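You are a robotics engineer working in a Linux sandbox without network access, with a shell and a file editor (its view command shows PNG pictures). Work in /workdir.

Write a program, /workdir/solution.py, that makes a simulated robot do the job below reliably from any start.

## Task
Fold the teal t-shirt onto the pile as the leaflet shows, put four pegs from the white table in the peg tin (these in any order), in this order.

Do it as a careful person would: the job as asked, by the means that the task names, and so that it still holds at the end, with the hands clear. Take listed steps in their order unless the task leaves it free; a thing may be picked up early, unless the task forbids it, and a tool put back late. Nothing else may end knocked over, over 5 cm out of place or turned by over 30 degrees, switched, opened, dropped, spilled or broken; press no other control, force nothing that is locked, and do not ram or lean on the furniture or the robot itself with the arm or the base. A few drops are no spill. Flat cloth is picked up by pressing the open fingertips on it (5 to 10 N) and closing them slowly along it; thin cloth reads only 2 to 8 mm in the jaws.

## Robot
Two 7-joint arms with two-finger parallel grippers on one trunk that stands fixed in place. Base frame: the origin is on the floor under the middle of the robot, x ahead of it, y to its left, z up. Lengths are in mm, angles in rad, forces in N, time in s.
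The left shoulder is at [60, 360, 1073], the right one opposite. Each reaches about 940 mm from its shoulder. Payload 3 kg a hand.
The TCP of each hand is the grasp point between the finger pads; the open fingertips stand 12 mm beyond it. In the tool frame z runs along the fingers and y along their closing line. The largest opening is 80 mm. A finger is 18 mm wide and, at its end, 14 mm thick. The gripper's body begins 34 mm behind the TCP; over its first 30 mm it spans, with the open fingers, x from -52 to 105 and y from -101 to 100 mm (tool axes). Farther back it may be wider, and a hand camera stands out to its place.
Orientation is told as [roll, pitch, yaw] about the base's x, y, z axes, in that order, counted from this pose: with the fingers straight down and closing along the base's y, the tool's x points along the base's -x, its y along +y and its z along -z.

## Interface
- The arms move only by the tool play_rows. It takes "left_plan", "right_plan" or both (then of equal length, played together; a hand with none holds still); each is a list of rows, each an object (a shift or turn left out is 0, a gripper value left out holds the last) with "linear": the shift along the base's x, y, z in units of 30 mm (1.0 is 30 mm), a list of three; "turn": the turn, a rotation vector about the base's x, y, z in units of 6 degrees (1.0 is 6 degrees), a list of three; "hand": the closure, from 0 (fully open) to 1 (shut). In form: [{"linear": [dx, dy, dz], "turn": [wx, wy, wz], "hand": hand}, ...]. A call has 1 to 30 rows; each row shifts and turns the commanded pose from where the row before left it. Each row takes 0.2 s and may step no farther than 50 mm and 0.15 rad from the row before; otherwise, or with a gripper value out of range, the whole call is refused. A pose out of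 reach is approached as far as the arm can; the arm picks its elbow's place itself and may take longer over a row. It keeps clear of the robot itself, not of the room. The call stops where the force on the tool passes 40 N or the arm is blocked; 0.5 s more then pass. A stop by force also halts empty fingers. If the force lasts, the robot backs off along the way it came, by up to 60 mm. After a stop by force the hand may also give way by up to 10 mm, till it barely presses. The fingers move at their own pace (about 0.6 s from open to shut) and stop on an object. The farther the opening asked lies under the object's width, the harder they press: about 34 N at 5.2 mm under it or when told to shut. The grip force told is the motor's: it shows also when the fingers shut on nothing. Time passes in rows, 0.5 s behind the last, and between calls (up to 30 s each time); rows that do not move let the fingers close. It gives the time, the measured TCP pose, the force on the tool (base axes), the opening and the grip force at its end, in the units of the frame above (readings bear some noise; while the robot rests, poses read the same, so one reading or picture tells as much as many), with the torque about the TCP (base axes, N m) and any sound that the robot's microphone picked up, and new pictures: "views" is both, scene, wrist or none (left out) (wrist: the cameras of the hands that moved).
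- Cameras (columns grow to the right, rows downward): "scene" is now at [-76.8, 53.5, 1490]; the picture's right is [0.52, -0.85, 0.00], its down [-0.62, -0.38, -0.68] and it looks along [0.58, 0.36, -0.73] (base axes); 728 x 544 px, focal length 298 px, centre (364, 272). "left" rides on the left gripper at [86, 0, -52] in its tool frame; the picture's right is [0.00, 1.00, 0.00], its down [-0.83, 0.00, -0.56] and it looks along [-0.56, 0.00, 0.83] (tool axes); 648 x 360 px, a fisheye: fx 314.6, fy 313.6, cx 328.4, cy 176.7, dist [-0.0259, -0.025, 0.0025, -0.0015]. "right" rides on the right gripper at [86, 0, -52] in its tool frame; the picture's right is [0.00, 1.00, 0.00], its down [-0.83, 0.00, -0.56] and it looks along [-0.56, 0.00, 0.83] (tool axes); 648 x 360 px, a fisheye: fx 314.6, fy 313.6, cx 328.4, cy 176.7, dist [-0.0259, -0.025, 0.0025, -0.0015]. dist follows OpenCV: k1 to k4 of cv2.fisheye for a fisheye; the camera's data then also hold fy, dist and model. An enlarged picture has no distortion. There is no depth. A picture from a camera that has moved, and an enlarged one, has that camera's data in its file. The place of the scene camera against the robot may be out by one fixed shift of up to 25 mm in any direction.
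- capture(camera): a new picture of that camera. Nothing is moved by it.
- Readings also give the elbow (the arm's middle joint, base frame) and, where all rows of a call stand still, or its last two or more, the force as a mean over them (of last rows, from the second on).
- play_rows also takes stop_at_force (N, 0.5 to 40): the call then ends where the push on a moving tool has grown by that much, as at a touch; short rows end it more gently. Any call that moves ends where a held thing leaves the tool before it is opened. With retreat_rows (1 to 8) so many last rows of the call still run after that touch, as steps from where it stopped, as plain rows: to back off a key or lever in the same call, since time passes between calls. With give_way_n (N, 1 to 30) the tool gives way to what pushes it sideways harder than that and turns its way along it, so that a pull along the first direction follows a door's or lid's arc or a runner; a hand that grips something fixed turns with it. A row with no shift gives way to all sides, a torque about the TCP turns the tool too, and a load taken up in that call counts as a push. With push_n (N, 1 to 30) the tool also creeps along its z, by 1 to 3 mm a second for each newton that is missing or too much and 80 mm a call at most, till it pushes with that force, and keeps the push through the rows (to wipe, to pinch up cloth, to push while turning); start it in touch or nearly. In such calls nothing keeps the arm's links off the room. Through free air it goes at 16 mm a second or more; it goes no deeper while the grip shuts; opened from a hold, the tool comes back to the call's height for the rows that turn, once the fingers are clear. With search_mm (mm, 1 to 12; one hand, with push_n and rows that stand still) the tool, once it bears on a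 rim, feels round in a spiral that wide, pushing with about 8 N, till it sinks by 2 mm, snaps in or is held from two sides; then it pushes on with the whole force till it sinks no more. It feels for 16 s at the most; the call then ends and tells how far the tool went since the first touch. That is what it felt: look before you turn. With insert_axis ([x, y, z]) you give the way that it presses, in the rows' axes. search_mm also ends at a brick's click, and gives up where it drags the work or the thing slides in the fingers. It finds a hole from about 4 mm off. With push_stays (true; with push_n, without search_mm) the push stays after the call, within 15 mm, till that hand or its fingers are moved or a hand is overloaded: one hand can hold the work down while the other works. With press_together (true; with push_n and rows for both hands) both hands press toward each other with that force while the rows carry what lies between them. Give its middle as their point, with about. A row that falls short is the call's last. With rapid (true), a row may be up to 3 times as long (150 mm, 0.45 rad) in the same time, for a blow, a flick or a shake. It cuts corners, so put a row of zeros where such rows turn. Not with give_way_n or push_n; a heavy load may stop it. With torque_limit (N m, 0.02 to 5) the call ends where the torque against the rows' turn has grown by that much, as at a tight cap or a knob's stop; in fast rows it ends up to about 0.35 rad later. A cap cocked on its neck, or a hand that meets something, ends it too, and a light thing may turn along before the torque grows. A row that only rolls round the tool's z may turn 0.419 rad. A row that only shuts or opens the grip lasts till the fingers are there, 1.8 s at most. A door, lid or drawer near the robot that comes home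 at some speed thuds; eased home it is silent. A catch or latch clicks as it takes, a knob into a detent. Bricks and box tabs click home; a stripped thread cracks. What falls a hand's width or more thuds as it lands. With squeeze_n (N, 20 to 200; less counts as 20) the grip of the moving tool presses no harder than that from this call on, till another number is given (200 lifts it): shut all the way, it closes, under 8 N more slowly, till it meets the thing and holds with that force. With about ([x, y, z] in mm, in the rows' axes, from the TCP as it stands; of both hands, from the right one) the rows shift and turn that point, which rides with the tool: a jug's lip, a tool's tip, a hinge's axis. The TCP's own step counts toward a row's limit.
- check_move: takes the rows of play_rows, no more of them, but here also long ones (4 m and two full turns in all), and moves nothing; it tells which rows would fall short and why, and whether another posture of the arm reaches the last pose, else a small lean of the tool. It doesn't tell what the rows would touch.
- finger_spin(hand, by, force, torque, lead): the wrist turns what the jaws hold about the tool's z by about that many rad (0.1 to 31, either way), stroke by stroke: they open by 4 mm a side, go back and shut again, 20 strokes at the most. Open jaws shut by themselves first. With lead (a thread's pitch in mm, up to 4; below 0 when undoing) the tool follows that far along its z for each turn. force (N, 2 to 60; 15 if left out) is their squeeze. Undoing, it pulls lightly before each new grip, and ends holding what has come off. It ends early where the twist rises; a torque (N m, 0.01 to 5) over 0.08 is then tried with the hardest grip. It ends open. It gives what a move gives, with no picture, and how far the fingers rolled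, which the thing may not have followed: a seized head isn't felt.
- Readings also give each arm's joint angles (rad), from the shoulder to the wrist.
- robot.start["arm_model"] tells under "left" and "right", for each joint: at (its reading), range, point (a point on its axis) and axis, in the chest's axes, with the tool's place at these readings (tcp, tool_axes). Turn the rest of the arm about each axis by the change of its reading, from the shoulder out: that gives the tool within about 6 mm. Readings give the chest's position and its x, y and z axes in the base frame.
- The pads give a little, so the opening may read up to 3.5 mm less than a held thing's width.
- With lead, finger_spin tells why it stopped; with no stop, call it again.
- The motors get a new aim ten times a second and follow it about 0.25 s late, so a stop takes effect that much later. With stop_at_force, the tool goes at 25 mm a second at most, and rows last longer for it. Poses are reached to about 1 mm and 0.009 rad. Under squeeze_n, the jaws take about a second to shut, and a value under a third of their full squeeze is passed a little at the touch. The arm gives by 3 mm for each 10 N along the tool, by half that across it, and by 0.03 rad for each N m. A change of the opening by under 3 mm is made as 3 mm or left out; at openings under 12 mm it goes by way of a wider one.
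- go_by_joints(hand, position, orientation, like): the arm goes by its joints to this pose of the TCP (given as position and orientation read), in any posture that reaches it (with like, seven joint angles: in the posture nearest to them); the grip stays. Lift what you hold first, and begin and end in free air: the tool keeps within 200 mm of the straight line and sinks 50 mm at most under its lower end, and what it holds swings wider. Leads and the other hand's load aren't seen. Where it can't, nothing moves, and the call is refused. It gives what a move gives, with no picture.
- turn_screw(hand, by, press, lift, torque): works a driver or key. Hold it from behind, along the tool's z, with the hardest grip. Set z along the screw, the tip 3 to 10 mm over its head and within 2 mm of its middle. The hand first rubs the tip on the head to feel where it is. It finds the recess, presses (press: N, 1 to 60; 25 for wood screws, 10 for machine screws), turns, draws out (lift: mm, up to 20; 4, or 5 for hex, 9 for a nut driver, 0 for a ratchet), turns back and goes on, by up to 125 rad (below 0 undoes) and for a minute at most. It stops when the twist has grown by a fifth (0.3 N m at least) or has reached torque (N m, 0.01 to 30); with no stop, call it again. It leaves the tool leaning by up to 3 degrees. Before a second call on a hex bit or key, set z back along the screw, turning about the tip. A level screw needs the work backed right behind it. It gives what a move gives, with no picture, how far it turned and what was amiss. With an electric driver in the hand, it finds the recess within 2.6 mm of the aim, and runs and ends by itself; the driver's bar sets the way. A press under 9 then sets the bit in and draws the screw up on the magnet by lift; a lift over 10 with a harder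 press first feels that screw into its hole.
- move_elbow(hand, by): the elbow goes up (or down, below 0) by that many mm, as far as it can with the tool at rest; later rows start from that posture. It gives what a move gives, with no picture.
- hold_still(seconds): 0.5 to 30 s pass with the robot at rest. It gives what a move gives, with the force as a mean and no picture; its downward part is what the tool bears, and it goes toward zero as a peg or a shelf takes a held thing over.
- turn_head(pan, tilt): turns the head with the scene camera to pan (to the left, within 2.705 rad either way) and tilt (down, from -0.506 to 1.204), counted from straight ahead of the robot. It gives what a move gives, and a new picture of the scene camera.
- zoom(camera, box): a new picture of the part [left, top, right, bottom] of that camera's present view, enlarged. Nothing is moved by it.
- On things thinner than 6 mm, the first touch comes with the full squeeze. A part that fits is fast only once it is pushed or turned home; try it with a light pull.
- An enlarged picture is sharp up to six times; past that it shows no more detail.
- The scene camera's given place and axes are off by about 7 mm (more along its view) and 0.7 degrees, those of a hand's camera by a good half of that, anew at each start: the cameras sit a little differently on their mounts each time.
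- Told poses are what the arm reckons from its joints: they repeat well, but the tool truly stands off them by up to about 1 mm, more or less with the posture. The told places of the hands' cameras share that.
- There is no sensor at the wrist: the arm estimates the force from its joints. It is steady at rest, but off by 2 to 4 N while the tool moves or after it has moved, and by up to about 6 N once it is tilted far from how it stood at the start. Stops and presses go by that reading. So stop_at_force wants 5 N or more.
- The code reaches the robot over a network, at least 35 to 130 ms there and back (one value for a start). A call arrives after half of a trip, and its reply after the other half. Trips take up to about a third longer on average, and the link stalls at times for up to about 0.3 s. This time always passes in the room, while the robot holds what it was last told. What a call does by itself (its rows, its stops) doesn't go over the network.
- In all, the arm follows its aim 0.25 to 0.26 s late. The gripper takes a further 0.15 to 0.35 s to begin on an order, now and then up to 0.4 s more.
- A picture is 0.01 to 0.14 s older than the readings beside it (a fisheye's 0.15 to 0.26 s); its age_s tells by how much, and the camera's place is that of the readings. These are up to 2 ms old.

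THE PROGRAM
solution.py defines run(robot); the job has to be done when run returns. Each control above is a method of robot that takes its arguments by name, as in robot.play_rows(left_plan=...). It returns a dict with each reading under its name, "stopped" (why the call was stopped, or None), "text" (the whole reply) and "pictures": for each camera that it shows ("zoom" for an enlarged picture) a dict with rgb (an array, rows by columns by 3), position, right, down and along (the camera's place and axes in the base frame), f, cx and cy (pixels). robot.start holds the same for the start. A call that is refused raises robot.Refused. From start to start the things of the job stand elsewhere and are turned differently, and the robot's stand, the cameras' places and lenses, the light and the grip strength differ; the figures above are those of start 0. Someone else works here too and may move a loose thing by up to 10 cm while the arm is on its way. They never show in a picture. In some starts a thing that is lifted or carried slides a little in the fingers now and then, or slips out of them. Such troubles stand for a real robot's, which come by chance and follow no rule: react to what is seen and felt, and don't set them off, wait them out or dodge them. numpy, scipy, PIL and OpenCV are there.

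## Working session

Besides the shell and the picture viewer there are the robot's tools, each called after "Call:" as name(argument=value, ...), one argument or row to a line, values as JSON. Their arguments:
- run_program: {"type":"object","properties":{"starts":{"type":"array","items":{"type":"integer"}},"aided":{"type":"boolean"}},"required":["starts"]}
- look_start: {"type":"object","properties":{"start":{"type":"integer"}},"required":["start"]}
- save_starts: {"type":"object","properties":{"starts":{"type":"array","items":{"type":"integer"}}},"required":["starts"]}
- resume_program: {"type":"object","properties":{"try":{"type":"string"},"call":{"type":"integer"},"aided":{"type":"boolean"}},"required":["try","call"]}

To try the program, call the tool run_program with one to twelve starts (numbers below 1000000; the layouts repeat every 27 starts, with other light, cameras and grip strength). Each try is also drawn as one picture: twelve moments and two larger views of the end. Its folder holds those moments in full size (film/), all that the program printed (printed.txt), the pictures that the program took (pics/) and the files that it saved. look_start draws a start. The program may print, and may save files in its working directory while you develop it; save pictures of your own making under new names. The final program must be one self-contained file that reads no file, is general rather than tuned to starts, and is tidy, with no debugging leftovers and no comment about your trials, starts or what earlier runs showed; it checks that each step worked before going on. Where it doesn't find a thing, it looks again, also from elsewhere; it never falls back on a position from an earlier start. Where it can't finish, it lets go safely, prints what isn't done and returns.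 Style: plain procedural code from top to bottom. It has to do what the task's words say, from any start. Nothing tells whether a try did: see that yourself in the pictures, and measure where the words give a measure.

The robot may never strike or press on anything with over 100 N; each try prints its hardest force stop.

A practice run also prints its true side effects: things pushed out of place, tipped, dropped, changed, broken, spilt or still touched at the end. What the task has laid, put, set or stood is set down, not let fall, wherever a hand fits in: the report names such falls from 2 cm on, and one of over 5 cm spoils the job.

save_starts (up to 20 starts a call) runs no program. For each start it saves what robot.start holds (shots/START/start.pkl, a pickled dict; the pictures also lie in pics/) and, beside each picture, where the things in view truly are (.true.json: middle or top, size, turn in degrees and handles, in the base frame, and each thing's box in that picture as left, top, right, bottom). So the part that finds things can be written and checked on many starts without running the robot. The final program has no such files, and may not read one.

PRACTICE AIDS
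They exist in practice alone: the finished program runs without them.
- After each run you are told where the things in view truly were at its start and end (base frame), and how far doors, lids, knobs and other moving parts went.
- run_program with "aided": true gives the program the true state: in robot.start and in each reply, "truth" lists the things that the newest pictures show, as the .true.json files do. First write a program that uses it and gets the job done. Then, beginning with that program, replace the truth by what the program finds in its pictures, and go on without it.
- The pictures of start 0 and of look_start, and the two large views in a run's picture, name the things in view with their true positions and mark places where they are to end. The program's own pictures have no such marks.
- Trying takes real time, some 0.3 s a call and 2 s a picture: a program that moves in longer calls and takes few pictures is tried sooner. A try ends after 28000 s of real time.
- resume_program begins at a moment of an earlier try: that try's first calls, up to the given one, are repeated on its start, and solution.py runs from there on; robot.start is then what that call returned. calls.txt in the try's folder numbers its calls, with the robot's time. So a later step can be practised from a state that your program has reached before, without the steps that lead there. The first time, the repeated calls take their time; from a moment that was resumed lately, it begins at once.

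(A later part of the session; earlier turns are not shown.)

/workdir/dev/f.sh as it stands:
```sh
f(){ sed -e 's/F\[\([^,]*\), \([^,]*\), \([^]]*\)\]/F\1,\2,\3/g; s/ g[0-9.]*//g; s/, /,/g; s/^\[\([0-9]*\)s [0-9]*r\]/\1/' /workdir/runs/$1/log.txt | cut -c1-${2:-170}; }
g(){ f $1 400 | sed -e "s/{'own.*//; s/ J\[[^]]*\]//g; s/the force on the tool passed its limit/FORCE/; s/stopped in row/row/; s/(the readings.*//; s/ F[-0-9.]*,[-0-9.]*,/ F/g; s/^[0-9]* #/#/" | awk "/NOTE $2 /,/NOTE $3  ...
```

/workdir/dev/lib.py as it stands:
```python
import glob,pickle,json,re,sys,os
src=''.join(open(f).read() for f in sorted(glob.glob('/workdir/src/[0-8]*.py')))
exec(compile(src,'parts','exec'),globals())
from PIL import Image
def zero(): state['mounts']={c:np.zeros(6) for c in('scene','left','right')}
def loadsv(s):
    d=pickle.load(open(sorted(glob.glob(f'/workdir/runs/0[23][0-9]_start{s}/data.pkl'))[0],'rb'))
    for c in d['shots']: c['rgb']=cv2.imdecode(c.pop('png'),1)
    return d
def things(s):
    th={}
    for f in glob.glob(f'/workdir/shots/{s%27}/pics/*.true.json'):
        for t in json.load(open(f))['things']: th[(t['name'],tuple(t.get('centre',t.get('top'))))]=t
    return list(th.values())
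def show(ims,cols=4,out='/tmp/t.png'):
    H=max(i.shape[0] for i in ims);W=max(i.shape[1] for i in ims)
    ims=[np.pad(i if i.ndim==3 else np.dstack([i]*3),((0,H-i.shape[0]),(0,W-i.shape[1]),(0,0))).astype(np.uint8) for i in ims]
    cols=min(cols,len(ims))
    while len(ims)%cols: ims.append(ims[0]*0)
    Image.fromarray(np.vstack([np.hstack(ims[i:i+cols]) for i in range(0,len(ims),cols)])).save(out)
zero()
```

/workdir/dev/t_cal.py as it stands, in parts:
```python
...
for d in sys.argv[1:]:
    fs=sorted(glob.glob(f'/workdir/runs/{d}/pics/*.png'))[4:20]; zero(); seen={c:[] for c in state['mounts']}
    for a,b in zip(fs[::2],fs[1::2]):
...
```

```bash
cd /workdir; . dev/f.sh; for s in 038_start11 038_start19; do f $s 330 | grep -B3 -A3 "passed its limit" | sed -e 's/ J\[[^]]*\]//g' | cut -c1-170; echo; done; f 038_start10 | awk '/AFTER shirt/,0' | tail -n +45 | cut -c1-120 | head -40; for s in $(ls runs | grep -E '^03[89]'); do f $s 250 | grep -E "AFTER shirt" | sed "s/^/$s /"; done
```

```text
364 #231 l [415,41,878,-87,0,-12] F0.0,1.5,-0.6 o32.0 r [421,-84,878,92,0,12] F0.0,0.4,0.5 o31.5 
368 #232 l [390,599,1100,0,0,0] F0.8,1.7,-1.1 o32.0 r [390,-599,1102,0,0,0] F0.1,3.5,-0.4 o31.5 
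373 #235 l [792,106,901,-88,1,-12] F1.5,0.3,0.2 o32.0 r [801,-135,901,92,0,12] F1.5,-0.4,0.2 o31.5 
374 #236 l [793,48,770,-88,0,-12] F1.0,1.3,0.2 o28.1 r [797,-76,769,92,-1,12] F1.1,-0.1,0.5 o27.5 stopped in row 4 (left hand): the force on the tool passed its limit at 
375 #237 l [794,47,757,-88,1,-12] F-1.6,2.1,8.1 o28.1 r [798,-76,757,92,-1,12] F0.5,0.1,3.3 o27.5 
377 #238 l [793,47,757,-88,1,-12] F-0.9,2.3,8.4 o2.5 r [798,-76,757,92,0,12] F-0.8,-0.1,3.1 o1.8 
378 #239 l [793,47,765,-88,1,-12] F0.1,0.3,0.1 o2.5 r [798,-76,767,92,-1,12] F0.7,0.6,-1.8 o1.8 

288 NOTE 7 [558.1,23.6,181.5,0.0,400.0] [79,83,92,91,87,83,76] {'own_corners': [[769.0,55.0,767.0],[766.0,46.0,748.0],[518.0,62.0,759.0],[500.0,-32.0,768.0]],'corners': [
288 width [148,156,160,172,176,180,181,178,176,174,166,156,144]
293 #191 l [782,156,900,-89,0,-12] F0.6,-1.4,-0.4 o26.2 r [789,-84,900,91,-1,12] F-0.3,-0.4,1.8 o26.2 
295 #192 l [783,96,789,-89,0,-12] F-0.3,0.4,-1.8 o29.3 r [789,-26,793,91,0,12] F1.1,-0.3,0.7 o29.3 stopped in row 4 (right hand): the force on the tool passed its limit a
298 #193 l [784,97,757,-89,0,-12] F0.4,0.7,1.8 o29.3 r [786,-28,756,91,0,12] F-0.9,-0.4,7.1 o28.9 
299 #194 l [783,97,758,-89,0,-12] F-1.5,-0.1,2.7 o2.7 r [786,-28,756,91,-1,12] F-1.5,0.4,6.5 o2.3 
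300 #195 l [784,97,768,-88,0,-12] F-0.6,0.4,-2.0 o2.3 r [788,-27,767,91,0,12] F-0.1,0.6,0.1 o2.3 

579 #337 r [390,-600,1100,0,0,0] F2.1,-0.5,0.3 o80.1 
584 #342 r [718,-323,881,1,-1,0] F0.7,-0.4,1.6 o80.1 
587 #344 r [390,-600,1100,0,0,1] F2.2,0.6,-1.1 o80.1 
592 #349 r [718,-323,879,1,0,0] F0.2,-0.5,-1.2 o80.1 
596 #351 r [392,-598,1100,0,0,0] F1.6,-0.5,1.2 o80.1 
601 #356 r [718,-324,881,1,0,0] F0.0,-1.2,0.0 o80.1 
604 #358 r [390,-600,1100,0,0,0] F2.3,-0.1,1.0 o80.1 
609 #363 r [718,-322,879,1,0,0] F0.0,0.0,0.9 o80.1 
613 #365 r [391,-600,1101,0,0,0] F1.6,-1.9,0.9 o80.1 
618 #370 r [716,-324,881,1,0,0] F0.2,-1.4,-0.4 o80.1 
622 #372 r [390,-599,1099,0,0,0] F-0.1,-1.1,-0.2 o80.1 
627 #377 r [718,-323,880,1,0,0] F1.5,-0.5,1.3 o80.1 
630 #379 r [389,-600,1101,0,0,0] F1.4,-2.1,-0.1 o80.1 
634 #384 r [717,-322,879,1,-1,-1] F0.6,-1.3,1.7 o80.1 
637 #386 r [389,-600,1101,0,0,0] F0.8,-1.1,1.8 o80.1 
642 #391 r [718,-324,879,1,0,0] F-0.1,-0.8,0.6 o80.1 
645 #393 r [390,-599,1101,0,0,1] F2.1,-0.7,0.3 o80.1 
649 #398 r [718,-321,880,1,0,0] F-1.2,-1.5,0.4 o80.1 
652 #400 r [390,-600,1100,0,0,0] F1.5,-0.3,0.4 o80.1 
657 #405 r [718,-322,880,1,0,0] F-0.9,-0.7,0.3 o80.1 
660 #407 r [390,-600,1100,0,0,0] F1.9,-1.0,0.6 o80.1 
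664 #412 r [716,-321,880,1,0,0] F0.4,-2.2,-0.1 o80.1 
667 #414 r [390,-600,1100,0,0,0] F2.3,-0.1,-0.5 o80.1 
672 #419 r [718,-323,880,1,-1,0] F1.2,-1.4,0.8 o80.1 
675 #421 r [390,-601,1101,0,0,0] F1.6,-0.4,0.3 o80.1 
679 #426 r [718,-322,880,1,0,0] F0.0,-1.0,1.3 o80.1 
683 #428 r [392,-600,1100,0,0,0] F2.0,-0.5,-0.3 o80.1 
688 #433 r [717,-322,880,1,0,0] F1.8,-0.9,0.7 o80.1 
692 #435 r [391,-600,1101,0,0,0] F3.0,-0.1,-0.4 o80.1 
696 #440 r [714,-322,879,0,0,0] F0.2,-1.5,1.3 o80.1 
700 #442 r [390,-600,1101,0,0,0] F-0.2,-0.8,1.8 o80.1 
700 AFTER pegs_into_tin hem [788.0,-40.0] edge [383.0,0.0] home [725.4,-391.4] -4.0 pile [723.3,-402.3] 1.0
038_start1 438 AFTER shirt_onto_pile hem [803.0,10.0] edge [383.0,0.0] home [644.0,-340.0] -9.0 pile [644.8,-343.6] -3.0
038_start10 482 AFTER shirt_onto_pile hem [788.0,-40.0] edge [383.0,0.0] home [725.4,-391.4] -4.0 pile [723.3,-402.3] 1.0
038_start11 524 AFTER shirt_onto_pile hem [808.0,0.0] edge [383.0,0.0] home [713.6,-491.4] 27.0 pile [716.9,-498.5] 28.0
038_start14 352 AFTER shirt_onto_pile hem [778.0,0.0] edge [383.0,0.0] home [778.8,-318.8] 2.0 pile [778.8,-318.8] 2.0
038_start16 437 AFTER shirt_onto_pile hem [753.0,0.0] edge [383.0,0.0] home [667.3,-468.8] 27.0 pile [660.3,-470.2] 27.0
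038_start18 466 AFTER shirt_onto_pile hem [733.0,0.0] edge [383.0,0.0] home [734.9,-320.8] -4.0 pile [736.5,-336.7] 2.0
038_start19 461 AFTER shirt_onto_pile hem [773.0,30.0] edge [383.0,0.0] home [749.4,-283.7] -31.0 pile [748.6,-281.5] -32.0
038_start21 455 AFTER shirt_onto_pile hem [733.0,0.0] edge [383.0,0.0] home [595.4,-377.2] -7.0 pile [603.2,-374.6] 13.0
038_start3 493 AFTER shirt_onto_pile hem [806.0,0.0] edge [431.0,0.0] home [638.1,-432.5] -16.0 pile [637.0,-434.0] -11.0
038_start4 426 AFTER shirt_onto_pile hem [791.0,0.0] edge [381.0,0.0] home [616.6,-443.0] 0.0 pile [618.7,-438.7] 18.0
038_start5 259 AFTER shirt_onto_pile hem [808.0,0.0] edge [383.0,0.0] home [676.4,-389.7] -21.0 pile [676.4,-389.7] -21.0
038_start7 502 AFTER shirt_onto_pile hem [773.0,0.0] edge [383.0,0.0] home [665.4,-321.5] 14.0 pile [661.6,-327.7] 22.0
039_start12 375 AFTER shirt_onto_pile hem [872.0,0.0] edge [527.0,0.0] home [766.2,-345.2] -27.0 pile [766.2,-345.2] -27.0
039_start13 380 AFTER shirt_onto_pile hem [726.0,0.0] edge [381.0,0.0] home [617.1,-375.2] 8.0 pile [620.1,-376.5] 17.0
039_start15 380 AFTER shirt_onto_pile hem [758.0,100.0] edge [383.0,0.0] home [577.7,-278.5] -23.0 pile [564.6,-269.8] -32.0
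039_start17 581 AFTER shirt_onto_pile hem [808.0,0.0] edge [433.0,0.0] home [638.2,-525.1] 13.0 pile [638.2,-525.1] 13.0
039_start2 393 AFTER shirt_onto_pile hem [773.0,-70.0] edge [383.0,0.0] home [782.0,-417.5] -32.0 pile [785.5,-436.4] -48.0
039_start22 543 AFTER shirt_onto_pile hem [829.0,0.0] edge [479.0,0.0] home [671.3,-389.0] -8.0 pile [683.3,-397.0] 2.0
039_start23 444 AFTER shirt_onto_pile hem [847.0,0.0] edge [527.0,0.0] home [751.4,-540.6] 8.0 pile [751.4,-540.6] 8.0
039_start24 294 AFTER shirt_onto_pile hem [698.0,20.0] edge [383.0,0.0] home [650.1,-266.5] 9.0 pile [650.1,-266.5] 9.0
039_start6 261 AFTER shirt_onto_pile hem [819.0,-100.0] edge [479.0,0.0] home [699.3,-478.4] -3.0 pile [699.3,-478.4] -3.0
039_start8 292 AFTER shirt_onto_pile hem [776.0,-70.0] edge [431.0,0.0] home [782.7,-538.8] -28.0 pile [782.7,-538.8] -28.0
039_start9 639 AFTER shirt_onto_pile hem [806.0,0.0] edge [381.0,0.0] home [729.6,-521.2] -24.0 pile [725.9,-532.2] -8.0
```

```bash
cd /workdir/dev; cat > pm.py <<'E'
from lib import *
fs=[]
for a in sys.argv[2:]:
    d,sl=a.split(':',1); L=sorted(glob.glob(f'/workdir/runs/{d}/pics/*.png'),key=lambda f:int(os.path.basename(f).split('_')[0]))
    fs+=eval('L[%s]'%sl) if ':' in sl else [f for f in L if int(os.path.basename(f).split('_')[0]) in eval('[%s]'%sl)]
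ims=[]
for f in fs:
    im=cv2.imread(f)[...,::-1]; k=400/im.shape[1]; im=cv2.resize(im,None,fx=k,fy=k,interpolation=cv2.INTER_AREA)[:330].copy(); cv2.putText(im,os.path.basename(f)[:-4],(2,16),0,0.5,(255,255,0),1); ims.append(im)
show(ims,int(sys.argv[1]))
E
python3 pm.py 4 039_start25:-8: 038_start10:-4:; ls ../runs/039_start24/pics | grep right | tr '\n' ' '
```

```text
000_right.json 000_right.png 006_right.json 006_right.png 012_right.json 012_right.png 017_right.json 017_right.png 022_right.json 022_right.png 076_right.json 076_right.png 106_right.json 106_right.png 143_right.json 143_right.png 156_right.json 156_right.png 161_right.json 161_right.png 166_right.json 166_right.png 192_right.json 192_right.png 264_right.json 264_right.png 299_right.json 299_right.png 
```

View /tmp/t.png

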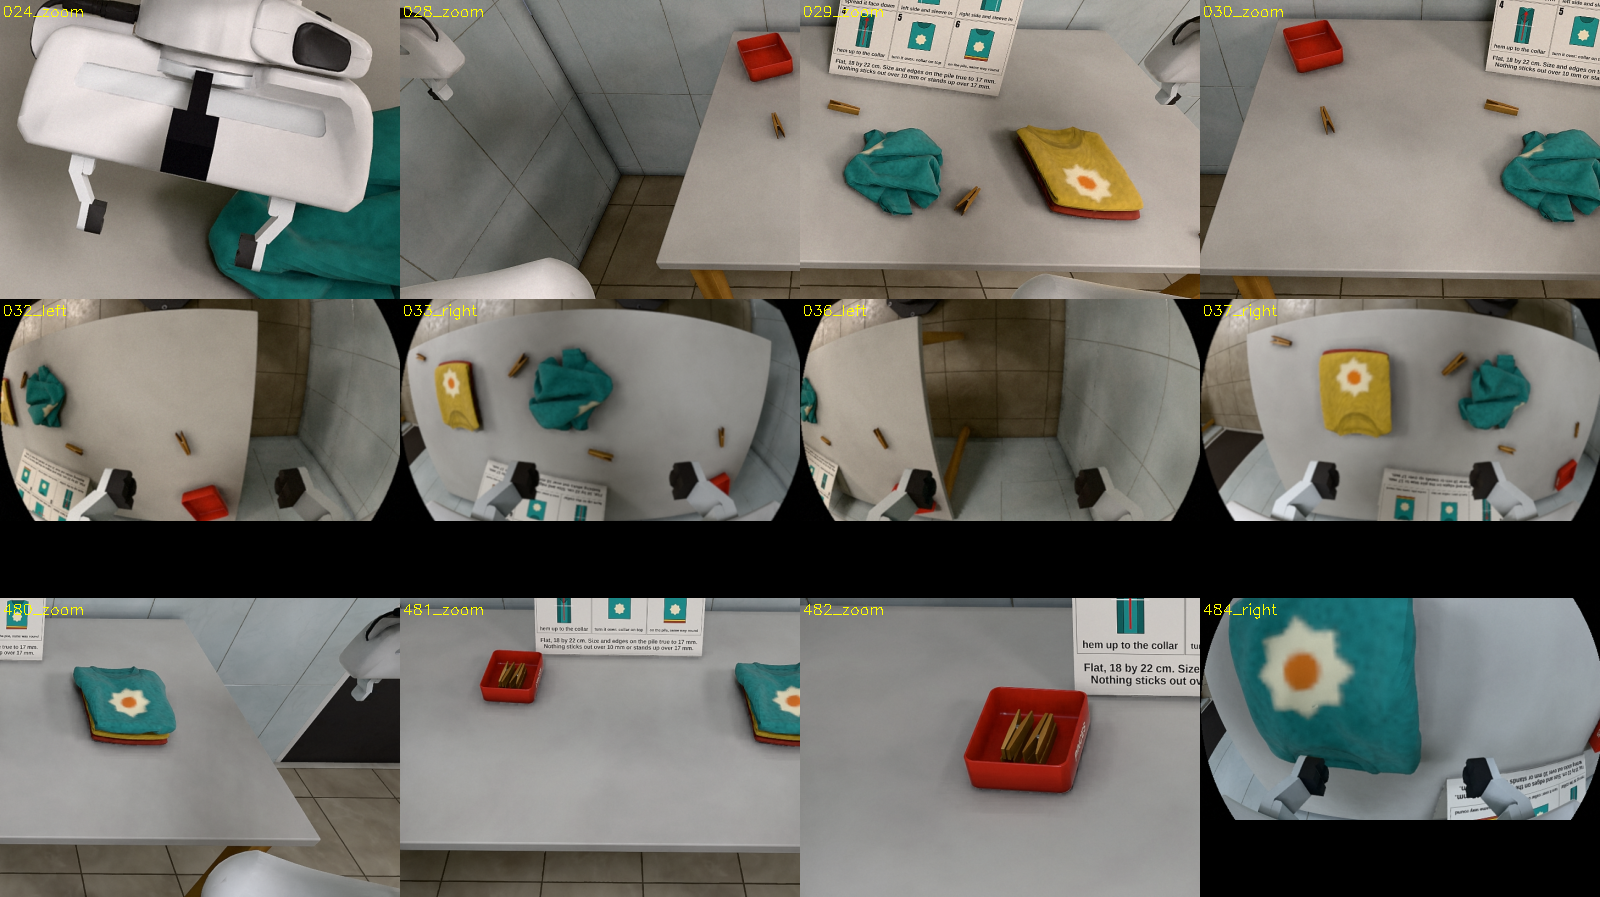

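```bash
cd /workdir/src; wc -l *.py; cat mk.sh; cat /tmp/run_full.py; cat 00_head.py 10_motion.py 20_vision.py
```

```text
   43 00_head.py
  146 10_motion.py
   74 20_vision.py
   98 30_calibrate.py
  174 40_survey.py
  140 50_pegs.py
   85 60_pile.py
  130 70_shirt.py
  211 75_spread.py
  196 80_fold.py
  113 85_stack.py
   30 89_run.py
   50 99_dev.py
 1490 total
#!/bin/bash
# builds a development solution.py: all parts + dev hooks + stdin
cd /workdir/src; cat [0-8]*.py 99_dev.py - > /workdir/solution.py; python3 -m py_compile /workdir/solution.py
def setup(robot):
    k=ident(robot)
    state['v']=dict(spreads=5,allowed=(np.inf,),**[dict(right=(-12,285,4),left=(-28,275,0)),dict(right=(-20,280,0),left=(-20,280,0)),dict(right=(-5,295,5),left=(-30,270,-5))][k%3]); log(k,state['v'])
"""Fold the teal t-shirt onto the pile as the leaflet shows, then put the four pegs in the tin.

Lengths are in mm and angles in degrees. A hand's pose is [x, y, z, yaw, lean x, lean y, opening]:
the lean is the way the fingers point off the vertical, as long as the angle.
"""
import cv2
import numpy as np
from scipy import ndimage
from scipy.optimize import least_squares, minimize
from scipy.spatial.transform import Rotation

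TABLE = 740.0
TIP = 12.0
HANDS = ("left", "right")
SIDE = {"left": 1, "right": -1}
SHOULDER = {"left": np.array([60.0, 360.0]), "right": np.array([60.0, -360.0])}
REST_JOINTS = [-0.6, -0.5, 0.0, 2.5, 0.0, 1.0, -0.6]
WRIST_CAMERA = np.array([-86.0, 0.0, 52.0])
CAMERA_HOUSING = np.array([-93.4, 0.0, 66.9])
PAD = np.array([0.0, 45.8, -4.3])

PILE = (205.0, 172.0, 8.0)
FULL_PILE = (212.0, 178.0, 66.0)
PILE_REACH = (114.0, 95.0)
PILE_TOP = TABLE + 42
TIN = (137.0, 117.0, 45.0)
PEG = (74.0, 13.0, 16.0)
PEG_CARRY = TABLE + 58

HEM_BITE = 4.0
SHIRT_HALF = np.array([(0, 0), (0, 160), (260, 160), (249, 200), (333, 249), (381, 175), (428, 66), (444, 50), (431, 0)], float)
SHIRT_SIDE = np.concatenate([np.linspace(a, b, 24, endpoint=False) for a, b in zip(SHIRT_HALF, SHIRT_HALF[1:])])
SHIRT = np.r_[SHIRT_SIDE, SHIRT_SIDE[::-1] * [1, -1]]

MAP_STEP = 2.0
MAP = np.stack(np.meshgrid(np.arange(1200, 100, -MAP_STEP), np.arange(950, -950, -MAP_STEP), indexing="ij"), -1)

state = {}


class GiveUp(Exception):
    """A step that could not be done."""


# ---------------------------------------------------------------- geometry

def unit(v):
    return np.asarray(v, float) / (np.linalg.norm(v) + 1e-9)


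def heading(degrees):
    return np.array([np.cos(np.radians(degrees)), np.sin(np.radians(degrees))])


def bearing(v):
    return float(np.degrees(np.arctan2(v[1], v[0])))


def wrap(degrees, period=360.0):
    return (degrees + period / 2) % period - period / 2


def leftward(v):
    return np.array([-v[1], v[0]])


def distance(a, b):
    return float(np.linalg.norm(np.asarray(a[:2]) - np.asarray(b[:2])))


# ---------------------------------------------------------------- moving the arms

def call(control, **arguments):
    """Use one control of the robot and keep its readings."""
    reply = getattr(state["robot"], control)(**arguments)
    state["readings"].update(reply)
    return reply


def reading(hand, name):
    return np.array(state["readings"][hand + "_" + name], float)


def turn_of(pose):
    return Rotation.from_rotvec([pose[5], -pose[4], 0], degrees=True) * Rotation.from_euler("z", pose[3], degrees=True)


def pose_now(hand):
    """The measured pose, with the yaw counted within the wrist's range."""
    place = reading(hand, "position")
    turn = Rotation.from_euler("xyz", reading(hand, "orientation"))
    fingers = turn.apply([0, 0, -1])
    lean = unit(fingers[:2]) * np.degrees(np.arctan2(np.hypot(*fingers[:2]), -fingers[2]))
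    yaw = bearing((turn_of([0, 0, 0, 0, *lean]).inv() * turn).apply([1, 0, 0]))
    middle = bearing(place[:2] - SHOULDER[hand]) - 45 * SIDE[hand]
    return np.array([*place, middle + wrap(yaw - middle), *lean, state["opening"][hand]])


def wrist_distance(hand, place, lean):
    """How far the wrist is from the shoulder with the fingers leaning outward by that angle."""
    cos, sin = heading(lean)
    return np.hypot(distance(place, SHOULDER[hand]) - 207 * sin - 88 * cos, place[2] + 207 * cos - 88 * sin - 1073)


def reaches(hand, xy, lean=0, z=TABLE + TIP):
    return wrist_distance(hand, [xy[0], xy[1], z], lean) < 708 and distance(xy, SHOULDER[hand]) > 270


def both_reach(xy, aside, lean=0):
    """Whether each hand reaches a place that far to its own side of this one."""
    return all(reaches(hand, [xy[0], xy[1] + aside * SIDE[hand]], lean) for hand in HANDS)


def easy_yaw(hand, xy, yaw, period=180.0, then=0.0):
    """The yaw, of those a period apart, that keeps the wrist in its range now and after a further turn."""
    middle = bearing(np.asarray(xy[:2]) - SHOULDER[hand]) - (25 if period < 360 else 45) * SIDE[hand] - then / 2
    return middle + wrap(yaw - middle, period)


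def at(xy, z, yaw=np.nan, lean=(0.0, 0.0), opening=np.nan):
    """A waypoint; a yaw or opening that is left out stays as it is."""
    return np.array([xy[0], xy[1], z, yaw, lean[0], lean[1], opening], float)


def with_reach(hand, pose):
    """The pose, leaned outward as far as the distance asks, and kept within the wrist's ranges."""
    outward = unit(pose[:2] - SHOULDER[hand])
    lean = pose[4:6] @ outward
    needed = next((a for a in np.arange(lean, 45) if wrist_distance(hand, pose, a) < 706), max(lean, 45))
    needed = min(needed, 13 + 0.072 * (distance(pose, SHOULDER[hand]) - 300) + 0.08 * (pose[2] - 760))
    middle = bearing(outward) - 45 * SIDE[hand]
    return np.r_[pose[:3], np.clip(pose[3], middle - 158, middle + 158), pose[4:6] + (needed - lean) * outward, pose[6]]


def move(ways, step=45.0, **options):
    """Take the hands through their waypoints together. Tells whether they got to the end."""
    paths = {}
    for hand, way in ways.items():
        paths[hand] = [pose_now(hand)]
        for pose in way:
            paths[hand].append(with_reach(hand, np.where(np.isnan(pose), paths[hand][-1], pose)))
    legs = [np.diff(path, axis=0) for path in paths.values()]
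    counts = np.max([np.maximum(np.linalg.norm(d[:, :3], axis=1) / step, np.linalg.norm(d[:, 3:6], axis=1) / 8)
                     for d in legs], axis=0)
    counts = np.maximum(1, np.ceil(counts - 1e-6)).astype(int)
    plans = {}
    for hand, path in paths.items():
        poses = [path[0]]
        for a, b, count in zip(path, path[1:], counts):
            poses += [np.r_[a[:6] + (b - a)[:6] * (i + 1) / count, b[6]] for i in range(count)]
        plans[hand] = [{"linear": ((b - a)[:3] / 30).tolist(),
                        "turn": ((turn_of(b) * turn_of(a).inv()).as_rotvec(degrees=True) / 6).tolist(),
                        "hand": float(1 - b[6] / 80)} for a, b in zip(poses, poses[1:])]
    for first in range(0, counts.sum(), 30):
        reply = call("play_rows", **{hand + "_plan": plan[first:first + 30] for hand, plan in plans.items()}, **options)
        for hand, plan in plans.items():
            state["opening"][hand] = 80 * (1 - plan[first:first + 30][-1]["hand"])
        if reply["stopped"] or any("out of reach" in key for key in reply):
            return False
    return True


def set_jaws(hands, opening, **options):
    call("play_rows", **{hand + "_plan": [{"hand": 1 - opening / 80}] for hand in hands}, **options)
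    state["opening"].update({hand: opening for hand in hands})


def raised(hand, z):
    """The waypoint straight above the hand."""
    pose = pose_now(hand)
    pose[2] = max(pose[2], z)
    return pose


def rest_pose(hand):
    return at([390, 600 * SIDE[hand]], 1100, 0)


def park(*hands):
    """Lift the hands, swing them out of the scene camera's view, and set the elbows upright again."""
    hands = [hand for hand in hands if distance(pose_now(hand), rest_pose(hand)) > 5]
    if hands:
        move({hand: [raised(hand, 900), rest_pose(hand)] for hand in hands})
    for hand in hands:
        if np.abs(reading(hand, "joint angles") - REST_JOINTS).max() > 0.3:
            try:
                call("go_by_joints", hand=hand, position=rest_pose(hand)[:3].tolist(), orientation=[0, 0, 0], like=REST_JOINTS)
            except state["robot"].Refused:
                call("move_elbow", hand=hand, by=200)

# ---------------------------------------------------------------- pictures

def corrected(picture):
    """A picture's camera place and axes, with the error found for its mount taken out."""
    error = state["mounts"][picture["camera"]]
    axes = np.array([picture["right"], picture["down"], picture["along"]]).T
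    return picture["position"] + axes @ error[:3], axes @ Rotation.from_rotvec(error[3:] / 1000).as_matrix()


def project(picture, points):
    """The pixels at which a picture shows these points."""
    place, axes = corrected(picture)
    x, y, z = np.moveaxis((np.asarray(points, float) - place) @ axes, -1, 0)
    if picture.get("model") == "fisheye":
        radius = np.hypot(x, y) + 1e-9
        angle = np.arctan2(radius, z)
        scale = angle * np.polyval([*picture["dist"][::-1], 1], angle ** 2) / radius
    else:
        scale = 1 / np.maximum(z, 1.0)
    return np.stack([picture["cx"] + picture["f"] * scale * x,
                     picture["cy"] + picture.get("fy", picture["f"]) * scale * y], -1) - 0.5


def photo(camera, box=None):
    """A new picture, or the enlarged part of one."""
    if box is None:
        picture = call("capture", camera=camera)["pictures"][camera]
    else:
        picture = call("zoom", camera=camera, box=[int(v) for v in box])["pictures"]["zoom"]
    return dict(picture, camera=camera)


def scene_photo(centre, half, z=TABLE):
    """The scene camera's enlarged picture of a square on the table."""
    corners = [[centre[0] + i * half, centre[1] + j * half, z] for i in (-1, 1) for j in (-1, 1)]
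    pixels = project(state["overview"], corners)
    height, width = state["overview"]["rgb"].shape[:2]
    return photo("scene", [*np.maximum(pixels.min(0), 0), *np.minimum(pixels.max(0), [width, height])])


def viewpoint(xy, z, yaw):
    """The pose that puts a hand's camera at a place, with a view from straight below it on toward the yaw."""
    pose = at(xy, z, yaw, -12 * heading(yaw))
    pose[:3] -= turn_of(pose).apply(WRIST_CAMERA)
    return pose


def views_from_above():
    """Pictures of the table from the hands' cameras, for what the scene camera does not show."""
    pictures = []
    for y in (220, 560):
        move({hand: [raised(hand, 1100), viewpoint([edge_at(y * SIDE[hand]) + 60, y * SIDE[hand]], 1200, 0)] for hand in HANDS})
        pictures += [photo(hand) for hand in HANDS]
    park(*HANDS)
    return pictures


def grid(centre, half, step):
    """The x and y of a square map seen from above, with the robot at the bottom."""
    offsets = np.arange(half, -half - step / 2, -step)
    return np.stack(np.meshgrid(centre[0] + offsets, centre[1] + offsets, indexing="ij"), -1)


def lifted(xy, z):
    xy = np.asarray(xy, float)
    return np.concatenate([xy, np.broadcast_to(z, xy.shape[:-1])[..., None]], -1)


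def top_view(picture, xy, z):
    """The picture's colours at these places of a level plane; black where it does not show them."""
    pixels = project(picture, lifted(xy, z)).astype(np.float32)
    return cv2.remap(picture["rgb"], pixels[..., 0], pixels[..., 1], cv2.INTER_LINEAR)
```

```bash
cd /workdir/src; cat 80_fold.py 85_stack.py 89_run.py
```

```text
# ---------------------------------------------------------------- smoothing and folding the shirt

def on_side(shape, hand, points):
    """Where points of the pattern lie on that hand's side of the flat shirt."""
    return laid(shape, np.array(points) * [1, -SIDE[hand]])


def brush_sleeve(hand, shape):
    """Hold the shirt down with the other hand and brush a sleeve outward with the open fingertips."""
    other = HANDS[hand == "left"]
    start, end = on_side(shape, hand, [(330, 110), (275, 275)])
    hold, way = on_side(shape, other, (290, 90)), bearing(end - start)
    yaws = easy_yaw(hand, start, way + 180, 360), -90 * SIDE[other]
    ways = {hand: [at(start, z, yaws[0], opening=50) for z in (860, TABLE + 40, TABLE + 18)],
            other: [at(hold, z, yaws[1], opening=50) for z in (860, TABLE + 30, TABLE + TIP + 1)]}
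    move({name: [raised(name, 860)] + poses[:2] for name, poses in ways.items()})
    move({name: poses[2:] for name, poses in ways.items()}, step=8)
    move({hand: [at(end, TABLE + 18)]}, step=15)
    move({name: [raised(name, 860)] for name in HANDS})


def brush_hem(shape):
    """Brush the hem outward with both hands, in case a strip of it lies folded back."""
    def over(along, z):
        return {hand: at(on_side(shape, hand, (along, 118)), TABLE + z, wrap(shape[2] - 180), opening=60) for hand in HANDS}

    move({hand: [raised(hand, 860), over(75, 120)[hand], over(75, 40)[hand], over(65, 20)[hand]] for hand in HANDS})
    move({hand: [over(-18, 20)[hand]] for hand in HANDS}, step=12)
    move({hand: [raised(hand, 860)] for hand in HANDS})


def smooth():
    """Brush the sleeves flat. Gives the shirt's shape if it then lies open and face down."""
    for attempt in range(4):
        mask = look_at_shirt()
        shape, bare = fit_flat(mask)
        sleeve = [(265, 190), (290, 205), (315, 225), (335, 225), (350, 200)]
        rolled = [hand for hand in HANDS if not on_map(mask, on_side(shape, hand, sleeve)).all()]
        note(mask, shape, bare, ''.join(h[0] for h in rolled), hemline(shape, mask))
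        if bare > 0.15 or np.count_nonzero(state["flower"] & mask) > 500:
            return None
        if attempt == 0 and not rolled and bare > 0.05:
            brush_hem(shape)
        elif not rolled or attempt == 3:
            return shape if bare < 0.07 else None
        else:
            for hand in rolled:
                brush_sleeve(hand, shape)


def arc(start, end, height, count=8):
    """Poses that carry a flap over from one pose to another."""
    poses = []
    for angle in np.linspace(0, np.pi, count + 1)[1:]:
        pose = start + (end - start) * (1 - np.cos(angle)) / 2
        pose[2] += height * np.sin(angle)
        poses.append(pose)
    return poses


def turn_in(hand, shape, point, outward, along, short, drop):
    """Take the corner of the shirt near a point of the pattern and lay it over the side's fold line."""
    corner, farther = on_side(shape, hand, [point, np.add(point, outward)])
    across = heading(shape[2] - 90 * SIDE[hand])
    if not take_corner(hand, corner, unit(farther - corner), shape[2] - 180, 10, 70):
        return False
    start = pose_now(hand)
    reach = (start[:2] - shape[:2]) @ across
    end = at(on_side(shape, hand, (along, 180 - reach + short)), TABLE + drop, start[3], opening=0)
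    log('flap', reach - 90, (start[:2] - shape[:2]) @ heading(shape[2]) + 225)
    held = move({hand: arc(start, end, 0.6 * (reach - 90))}, step=20) and holds_cloth(hand)
    set_jaws([hand], 26)
    move({hand: [at(end[:2] - 15 * across, end[2] + 25), at(end, 880)]}, step=25)
    return held


def side_lines(shape, mask):
    """How far the shirt reaches from its middle line to the right hand's side and to the left, from hem to shoulder."""
    points = in_pattern(shape, mask)
    bands = [points[np.abs(points[:, 0] - along) < 15, 1] for along in range(30, 400, 30)]
    return {hand: np.array([(-SIDE[hand] * band).max(initial=0) for band in bands]) for hand in HANDS}


def fold_sides(shape):
    """Fold the wearer's left side and sleeve in, then the right. Tells whether an even strip is left."""
    for hand in ("right", "left"):
        hem, sleeve = ((15, 145), (-0.6, 1), 18, state['v'][hand][0], 32), ((325, 235), (0.4, 1), *state['v'][hand][1:], 40)
        turn_in(hand, shape, *hem)
        for attempt in range(4):
            mask = look_at_shirt()
            lines = side_lines(shape, mask)
            note(mask, shape, lines[hand][::2].astype(int))
            if attempt == 3 or lines[hand].max() < 115:
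                break
            turn_in(hand, shape, *(sleeve if lines[hand][7:].max() > 150 else hem))
        if lines[hand].max() > 125:
            return False
    width = lines["left"] + lines["right"]
    log('width', width.astype(int))
    return 120 < width.min() and width.max() < 200


def close_pair(middle, z, way, width, lean=0.0, apart=12.0):
    """Poses for both hands side by side, leaning apart to clear each other and forward by that angle."""
    return {hand: at(middle + SIDE[hand] * width / 2 * heading(way + 90), z, way - 90 * SIDE[hand],
                     lean * heading(way) - apart * SIDE[hand] * heading(way + 90)) for hand in HANDS}


def far_end(mask, way):
    """The middle of the far edge of the folded shirt."""
    axes = np.array([heading(way), heading(way + 90)])
    points = MAP[mask] @ axes.T
    across = np.percentile(points[np.abs(points[:, 0] - points[:, 0].max() + 45) < 20, 1], [0.5, 99.5]).mean()
    ends = [points[np.abs(points[:, 1] - across - offset) < 8, 0].max(initial=0) for offset in (-55, 55)]
    return np.array([min(ends), across]) @ axes


def bring_together(place, way):
    """Bring both hands over a place, ready to go down side by side."""
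    move({hand: [raised(hand, 900), pose] for hand, pose in close_pair(place, 900, way, 240).items()})


def slide_shirt(place, way, z, shift):
    """Press the open fingertips of both hands on the shirt and slide it over the table."""
    def over(share, height):
        poses = close_pair(place + share * np.asarray(shift), z + height, way, 124)
        return {hand: [np.r_[pose[:6], 32]] for hand, pose in poses.items()}

    bring_together(place, way)
    move(over(0, 50))
    move(over(0, 12), step=30)
    if move(over(0, 0), step=6):
        move(over(1, 0), step=10)
    move({hand: [raised(hand, 880)] for hand in HANDS}, step=30)


def take_end(end, way, z, opening):
    """Pinch the far end of the folded shirt with both hands side by side."""
    for depth in (16, 24, 30):
        bring_together(end - depth * heading(way), way)
        if pinch(close_pair(end - depth * heading(way), z - (depth - 16) / 8, way, 124), opening):
            return True
        let_go(*HANDS)
    return False


def draw_within_reach(way):
    """Slide the strip toward the robot till both hands can pinch its hem upright. Gives the hem's middle."""
    for _ in range(3):
        hem = far_end(look_at_shirt(), way)
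        too_far = next((back for back in range(0, 200, 5) if both_reach(hem - (back + 16) * heading(way), 62, 5)), 200)
        if too_far == 0:
            break
        place = hem - (hem[0] - edge_at(hem[1]) - too_far - 50) * heading(way)
        slide_shirt(place, way, TABLE + 16, -(too_far + 15) * heading(way))
    return hem


def fold_hem(shape):
    """Fold the hem up to the collar; a collar that hangs far over the table's edge is first drawn back onto it."""
    way = wrap(shape[2] - 180)
    hem = draw_within_reach(way)
    along, first = heading(way), 0
    collar = laid(shape, [444, 0]) + min(0, (hem - laid(shape, [0, 0])) @ along + 10) * along
    if not take_end(hem, way, TABLE + 14, 28):
        return False
    starts = {hand: pose_now(hand) for hand in HANDS}
    if not on_table(collar, -75):
        if not move_pair([close_pair(hem, TABLE + z, way, 124, 15) for z in (60, 230)], 25):
            return False
        mask = shirt_mask(scene_photo(collar + 150 * along, 220))
        seen = (MAP[mask] - collar) @ along
        drawn_up = np.percentile(seen, 0.3) if len(seen) else 100.0
        note(mask, 0, drawn_up)
        collar, first = collar + drawn_up * along, 4
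        starts = close_pair(collar + 428 * along, TABLE + 29, way, 124)
    ends = close_pair(collar + 44 * along, TABLE + 50, way, 124, 20)
    arcs = list(zip(*(arc(starts[hand], ends[hand], 135, 10) for hand in HANDS)))
    held = move_pair([dict(zip(HANDS, poses)) for poses in arcs[first:]], 25)
    let_go(*HANDS, opening=34)
    mask = look_at_shirt()
    length, width = np.ptp(np.percentile(MAP[mask] @ np.array([along, leftward(along)]).T, [1, 99], axis=0), axis=0)
    note(mask, 0, length, width)
    return held and 195 < length < 250 and 150 < width < 205


def fold():
    """Spread the shirt and fold it, afresh if a step goes wrong. Gives the direction from its collar to its fold."""
    for _ in range(state['v']['spreads']):
        clear_pegs(work_area() | pile_area())
        shape = smooth() if spread() else None
        if shape is not None and fold_sides(shape) and fold_hem(shape):
            return wrap(shape[2] - 180)
        put_down()
    raise GiveUp("it would not lie flat for folding")


# ---------------------------------------------------------------- laying the folded shirt on the pile

def on_pile(along, across=0.0):
    return state["pile"]["middle"] + along * heading(state["pile"]["angle"]) + across * heading(state["pile"]["angle"] + 90)


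def bring_pile(way):
    """Slide the pile to where both hands reach over it, and the folded shirt aside if it is in the way."""
    for _ in range(3):
        middle = MAP[look_at_shirt()].mean(0)
        place, angle, aside = dock_for(middle)
        log('dock', place, angle, aside)
        if not aside:
            break
        slide_shirt(middle, way, TABLE + 20, [0, aside + 10])
    return slide_pile(place, angle, 15) < 35


def turn_onto_pile(way):
    """Lift the folded shirt by its fold, touch the pile's far edge with its collar and draw it over the pile."""
    def over(along, z, lean, width=126):
        return close_pair(on_pile(along), PILE_TOP + z, state["pile"]["angle"], width, lean, 19)

    end = far_end(look_at_shirt(), way)
    if not take_end(end, way, TABLE + 16, 34):
        return False
    lift = [close_pair(end - back * heading(way), TABLE + z, way, 126) for back, z in ((20, 70), (80, 200), (100, 295))]
    if not move_pair(lift + [over(125, 258, 10), over(120, 222, 10), over(25, 135, 15), over(-75, 55, 25), over(-110, 36, 25)], 35):
        return False
    set_jaws(HANDS, 30)
    move({hand: [over(-137, 70, 25)[hand], over(-137, 130, 25, 240)[hand]] for hand in HANDS}, step=25)
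    move({hand: [raised(hand, 1000)] for hand in HANDS})
    park(*HANDS)
    return True


def outline_on_pile():
    """The places that the shirt and its flower cover, counted along and across the pile from its middle.
    The hand's camera looks from above two opposite corners, so that it sees straight down every side."""
    pile, places = state["pile"], grid([0, 0], 200, 1.0)
    xy = on_pile(places[..., :1], places[..., 1:])
    teal, flower = np.zeros((2, *places.shape[:2]), bool)
    for sign in (-1, 1):
        corner = on_pile(*np.multiply(sign, PILE_REACH))
        yaw = easy_yaw("right", corner, pile["angle"] + 90 + 90 * sign, 360)
        move({"right": [raised("right", 1000), viewpoint(corner, PILE_TOP + 320, yaw)]})
        seen = colours(photo("right"), xy, PILE_TOP + 18)
        half = (sign * (places / PILE_REACH).sum(-1) >= 0) & on_table(xy, -25)
        teal |= seen["teal"] & half
        flower |= seen["cream"] & half
        state.setdefault('views', {})[sign] = top_view(photo("right") if 0 else state['photo'], xy, PILE_TOP + 18) * half[..., None]
    park("right")
    parts = blobs(opened(teal, 2))
    shirt = ndimage.binary_fill_holes(parts[0]) if parts else teal
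    note_pile(shirt)
    return places[shirt], places[flower & shirt]


def misfit_on_pile():
    """How far the shirt is from the pile's size and edges and from being square, as a share of what the leaflet allows."""
    points, flower = outline_on_pile()
    if len(points) < 20000 or len(flower) < 500:
        return np.inf
    sides = []
    for way in (0, 90, 180, 270):
        out, along = points @ heading(way), points @ heading(way + 90)
        sides.append([out[np.abs(along - place) < 3].max(initial=0) for place in np.linspace(*np.percentile(along, [6, 94]), 25)])
    edges = np.percentile(sides, 80, axis=1) - np.tile(PILE_REACH, 2)
    bulges = np.max(sides, axis=1) - np.percentile(sides, 80, axis=1)
    askew = abs(flower[:, 1].mean() - points[:, 1].mean())
    fill = len(points) / (edges[0] + edges[2] + 2 * PILE_REACH[0]) / (edges[1] + edges[3] + 2 * PILE_REACH[1])
    log('ONPILE edges', edges, 'bulges', bulges, 'askew', askew, 'fill', 100 * fill)
    return max(np.abs(edges).max() / 17, np.abs(edges[:2] + edges[2:]).max() / 17, bulges[1:].max() / 10, askew / 17, (1 - fill) / 0.1)


def take_off_pile():
    """Carry whatever of the shirt lies on the pile back to the work place."""
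    for _ in range(3):
        park(*HANDS)
        mask = shirt_mask(scene_photo(state["pile"]["middle"], 260, PILE_TOP), PILE_TOP + 12)
        points = MAP[opened(mask, 8) & within(MAP, state["pile"], PILE, -10)]
        state["loaded"] = len(points) > 0
        if not state["loaded"]:
            return
        place = points[np.argmin(np.linalg.norm(points - points.mean(0), axis=1))]
        move({"right": [at(place, 920, easy_yaw("right", place, 0))]})
        if pinch({"right": at(place, PILE_TOP + 16, pose_now("right")[3])}, 40):
            goal = [edge_at(state["hem"][1]) + 190, state["hem"][1] + 50]
            move({"right": [raised("right", 1260), at(goal, 1260), at(goal, 830)]}, step=40)
        let_go("right")
    raise GiveUp("it could not be taken off the pile again")


def shirt_onto_pile():
    """Fold the shirt onto the pile and slide the pile back to its place; a shirt that does not lie true is folded afresh."""
    choose_work_place()
    home = state["home"]
    for allowed in state['v']['allowed']:
        way = fold()
        state["loaded"] = bring_pile(way) and turn_onto_pile(way)
        put_down()
        misfit = misfit_on_pile() if state["loaded"] else np.inf
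        log('MISFIT', 100 * misfit)
        if misfit > allowed or not state["loaded"]:
            take_off_pile()
        if slide_pile(home["middle"], home["angle"], 20) > 40:
            raise GiveUp("the pile could not be slid back to its place")
        if state["loaded"]:
            break
    if misfit > 1.4:
        raise GiveUp("it does not lie true on the pile")


# ---------------------------------------------------------------- the job

def look_around():
    """Get to know the cameras, the table and the things on it."""
    calibrate()
    seen = survey()[0]
    state["pile"] = state["home"] = locate("pile", "yellow", find_pile, seen)
    state["tin"] = locate("tin", "red", find_tin, seen)


def run(robot):
    state.clear()
    state.update(robot=robot, readings=dict(robot.start), opening=dict.fromkeys(HANDS, 80.0), white={}, steps=[], loaded=False,
                 mounts={camera: np.zeros(6) for camera in ("scene", *HANDS)})
    setup(robot)
    try:
        look_around()
    except (GiveUp, robot.Refused) as trouble:
        print("Neither the shirt nor the pegs are done: %s." % trouble)
        return
    for step, name in ((shirt_onto_pile, "The shirt is not folded onto the pile"), (pegs_into_tin, "The pegs are not all in the tin")):
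        try:
            step()
        except (GiveUp, robot.Refused) as trouble:
            print("%s: %s." % (name, trouble))
            put_down()
        after(step)
    park(*HANDS)
```

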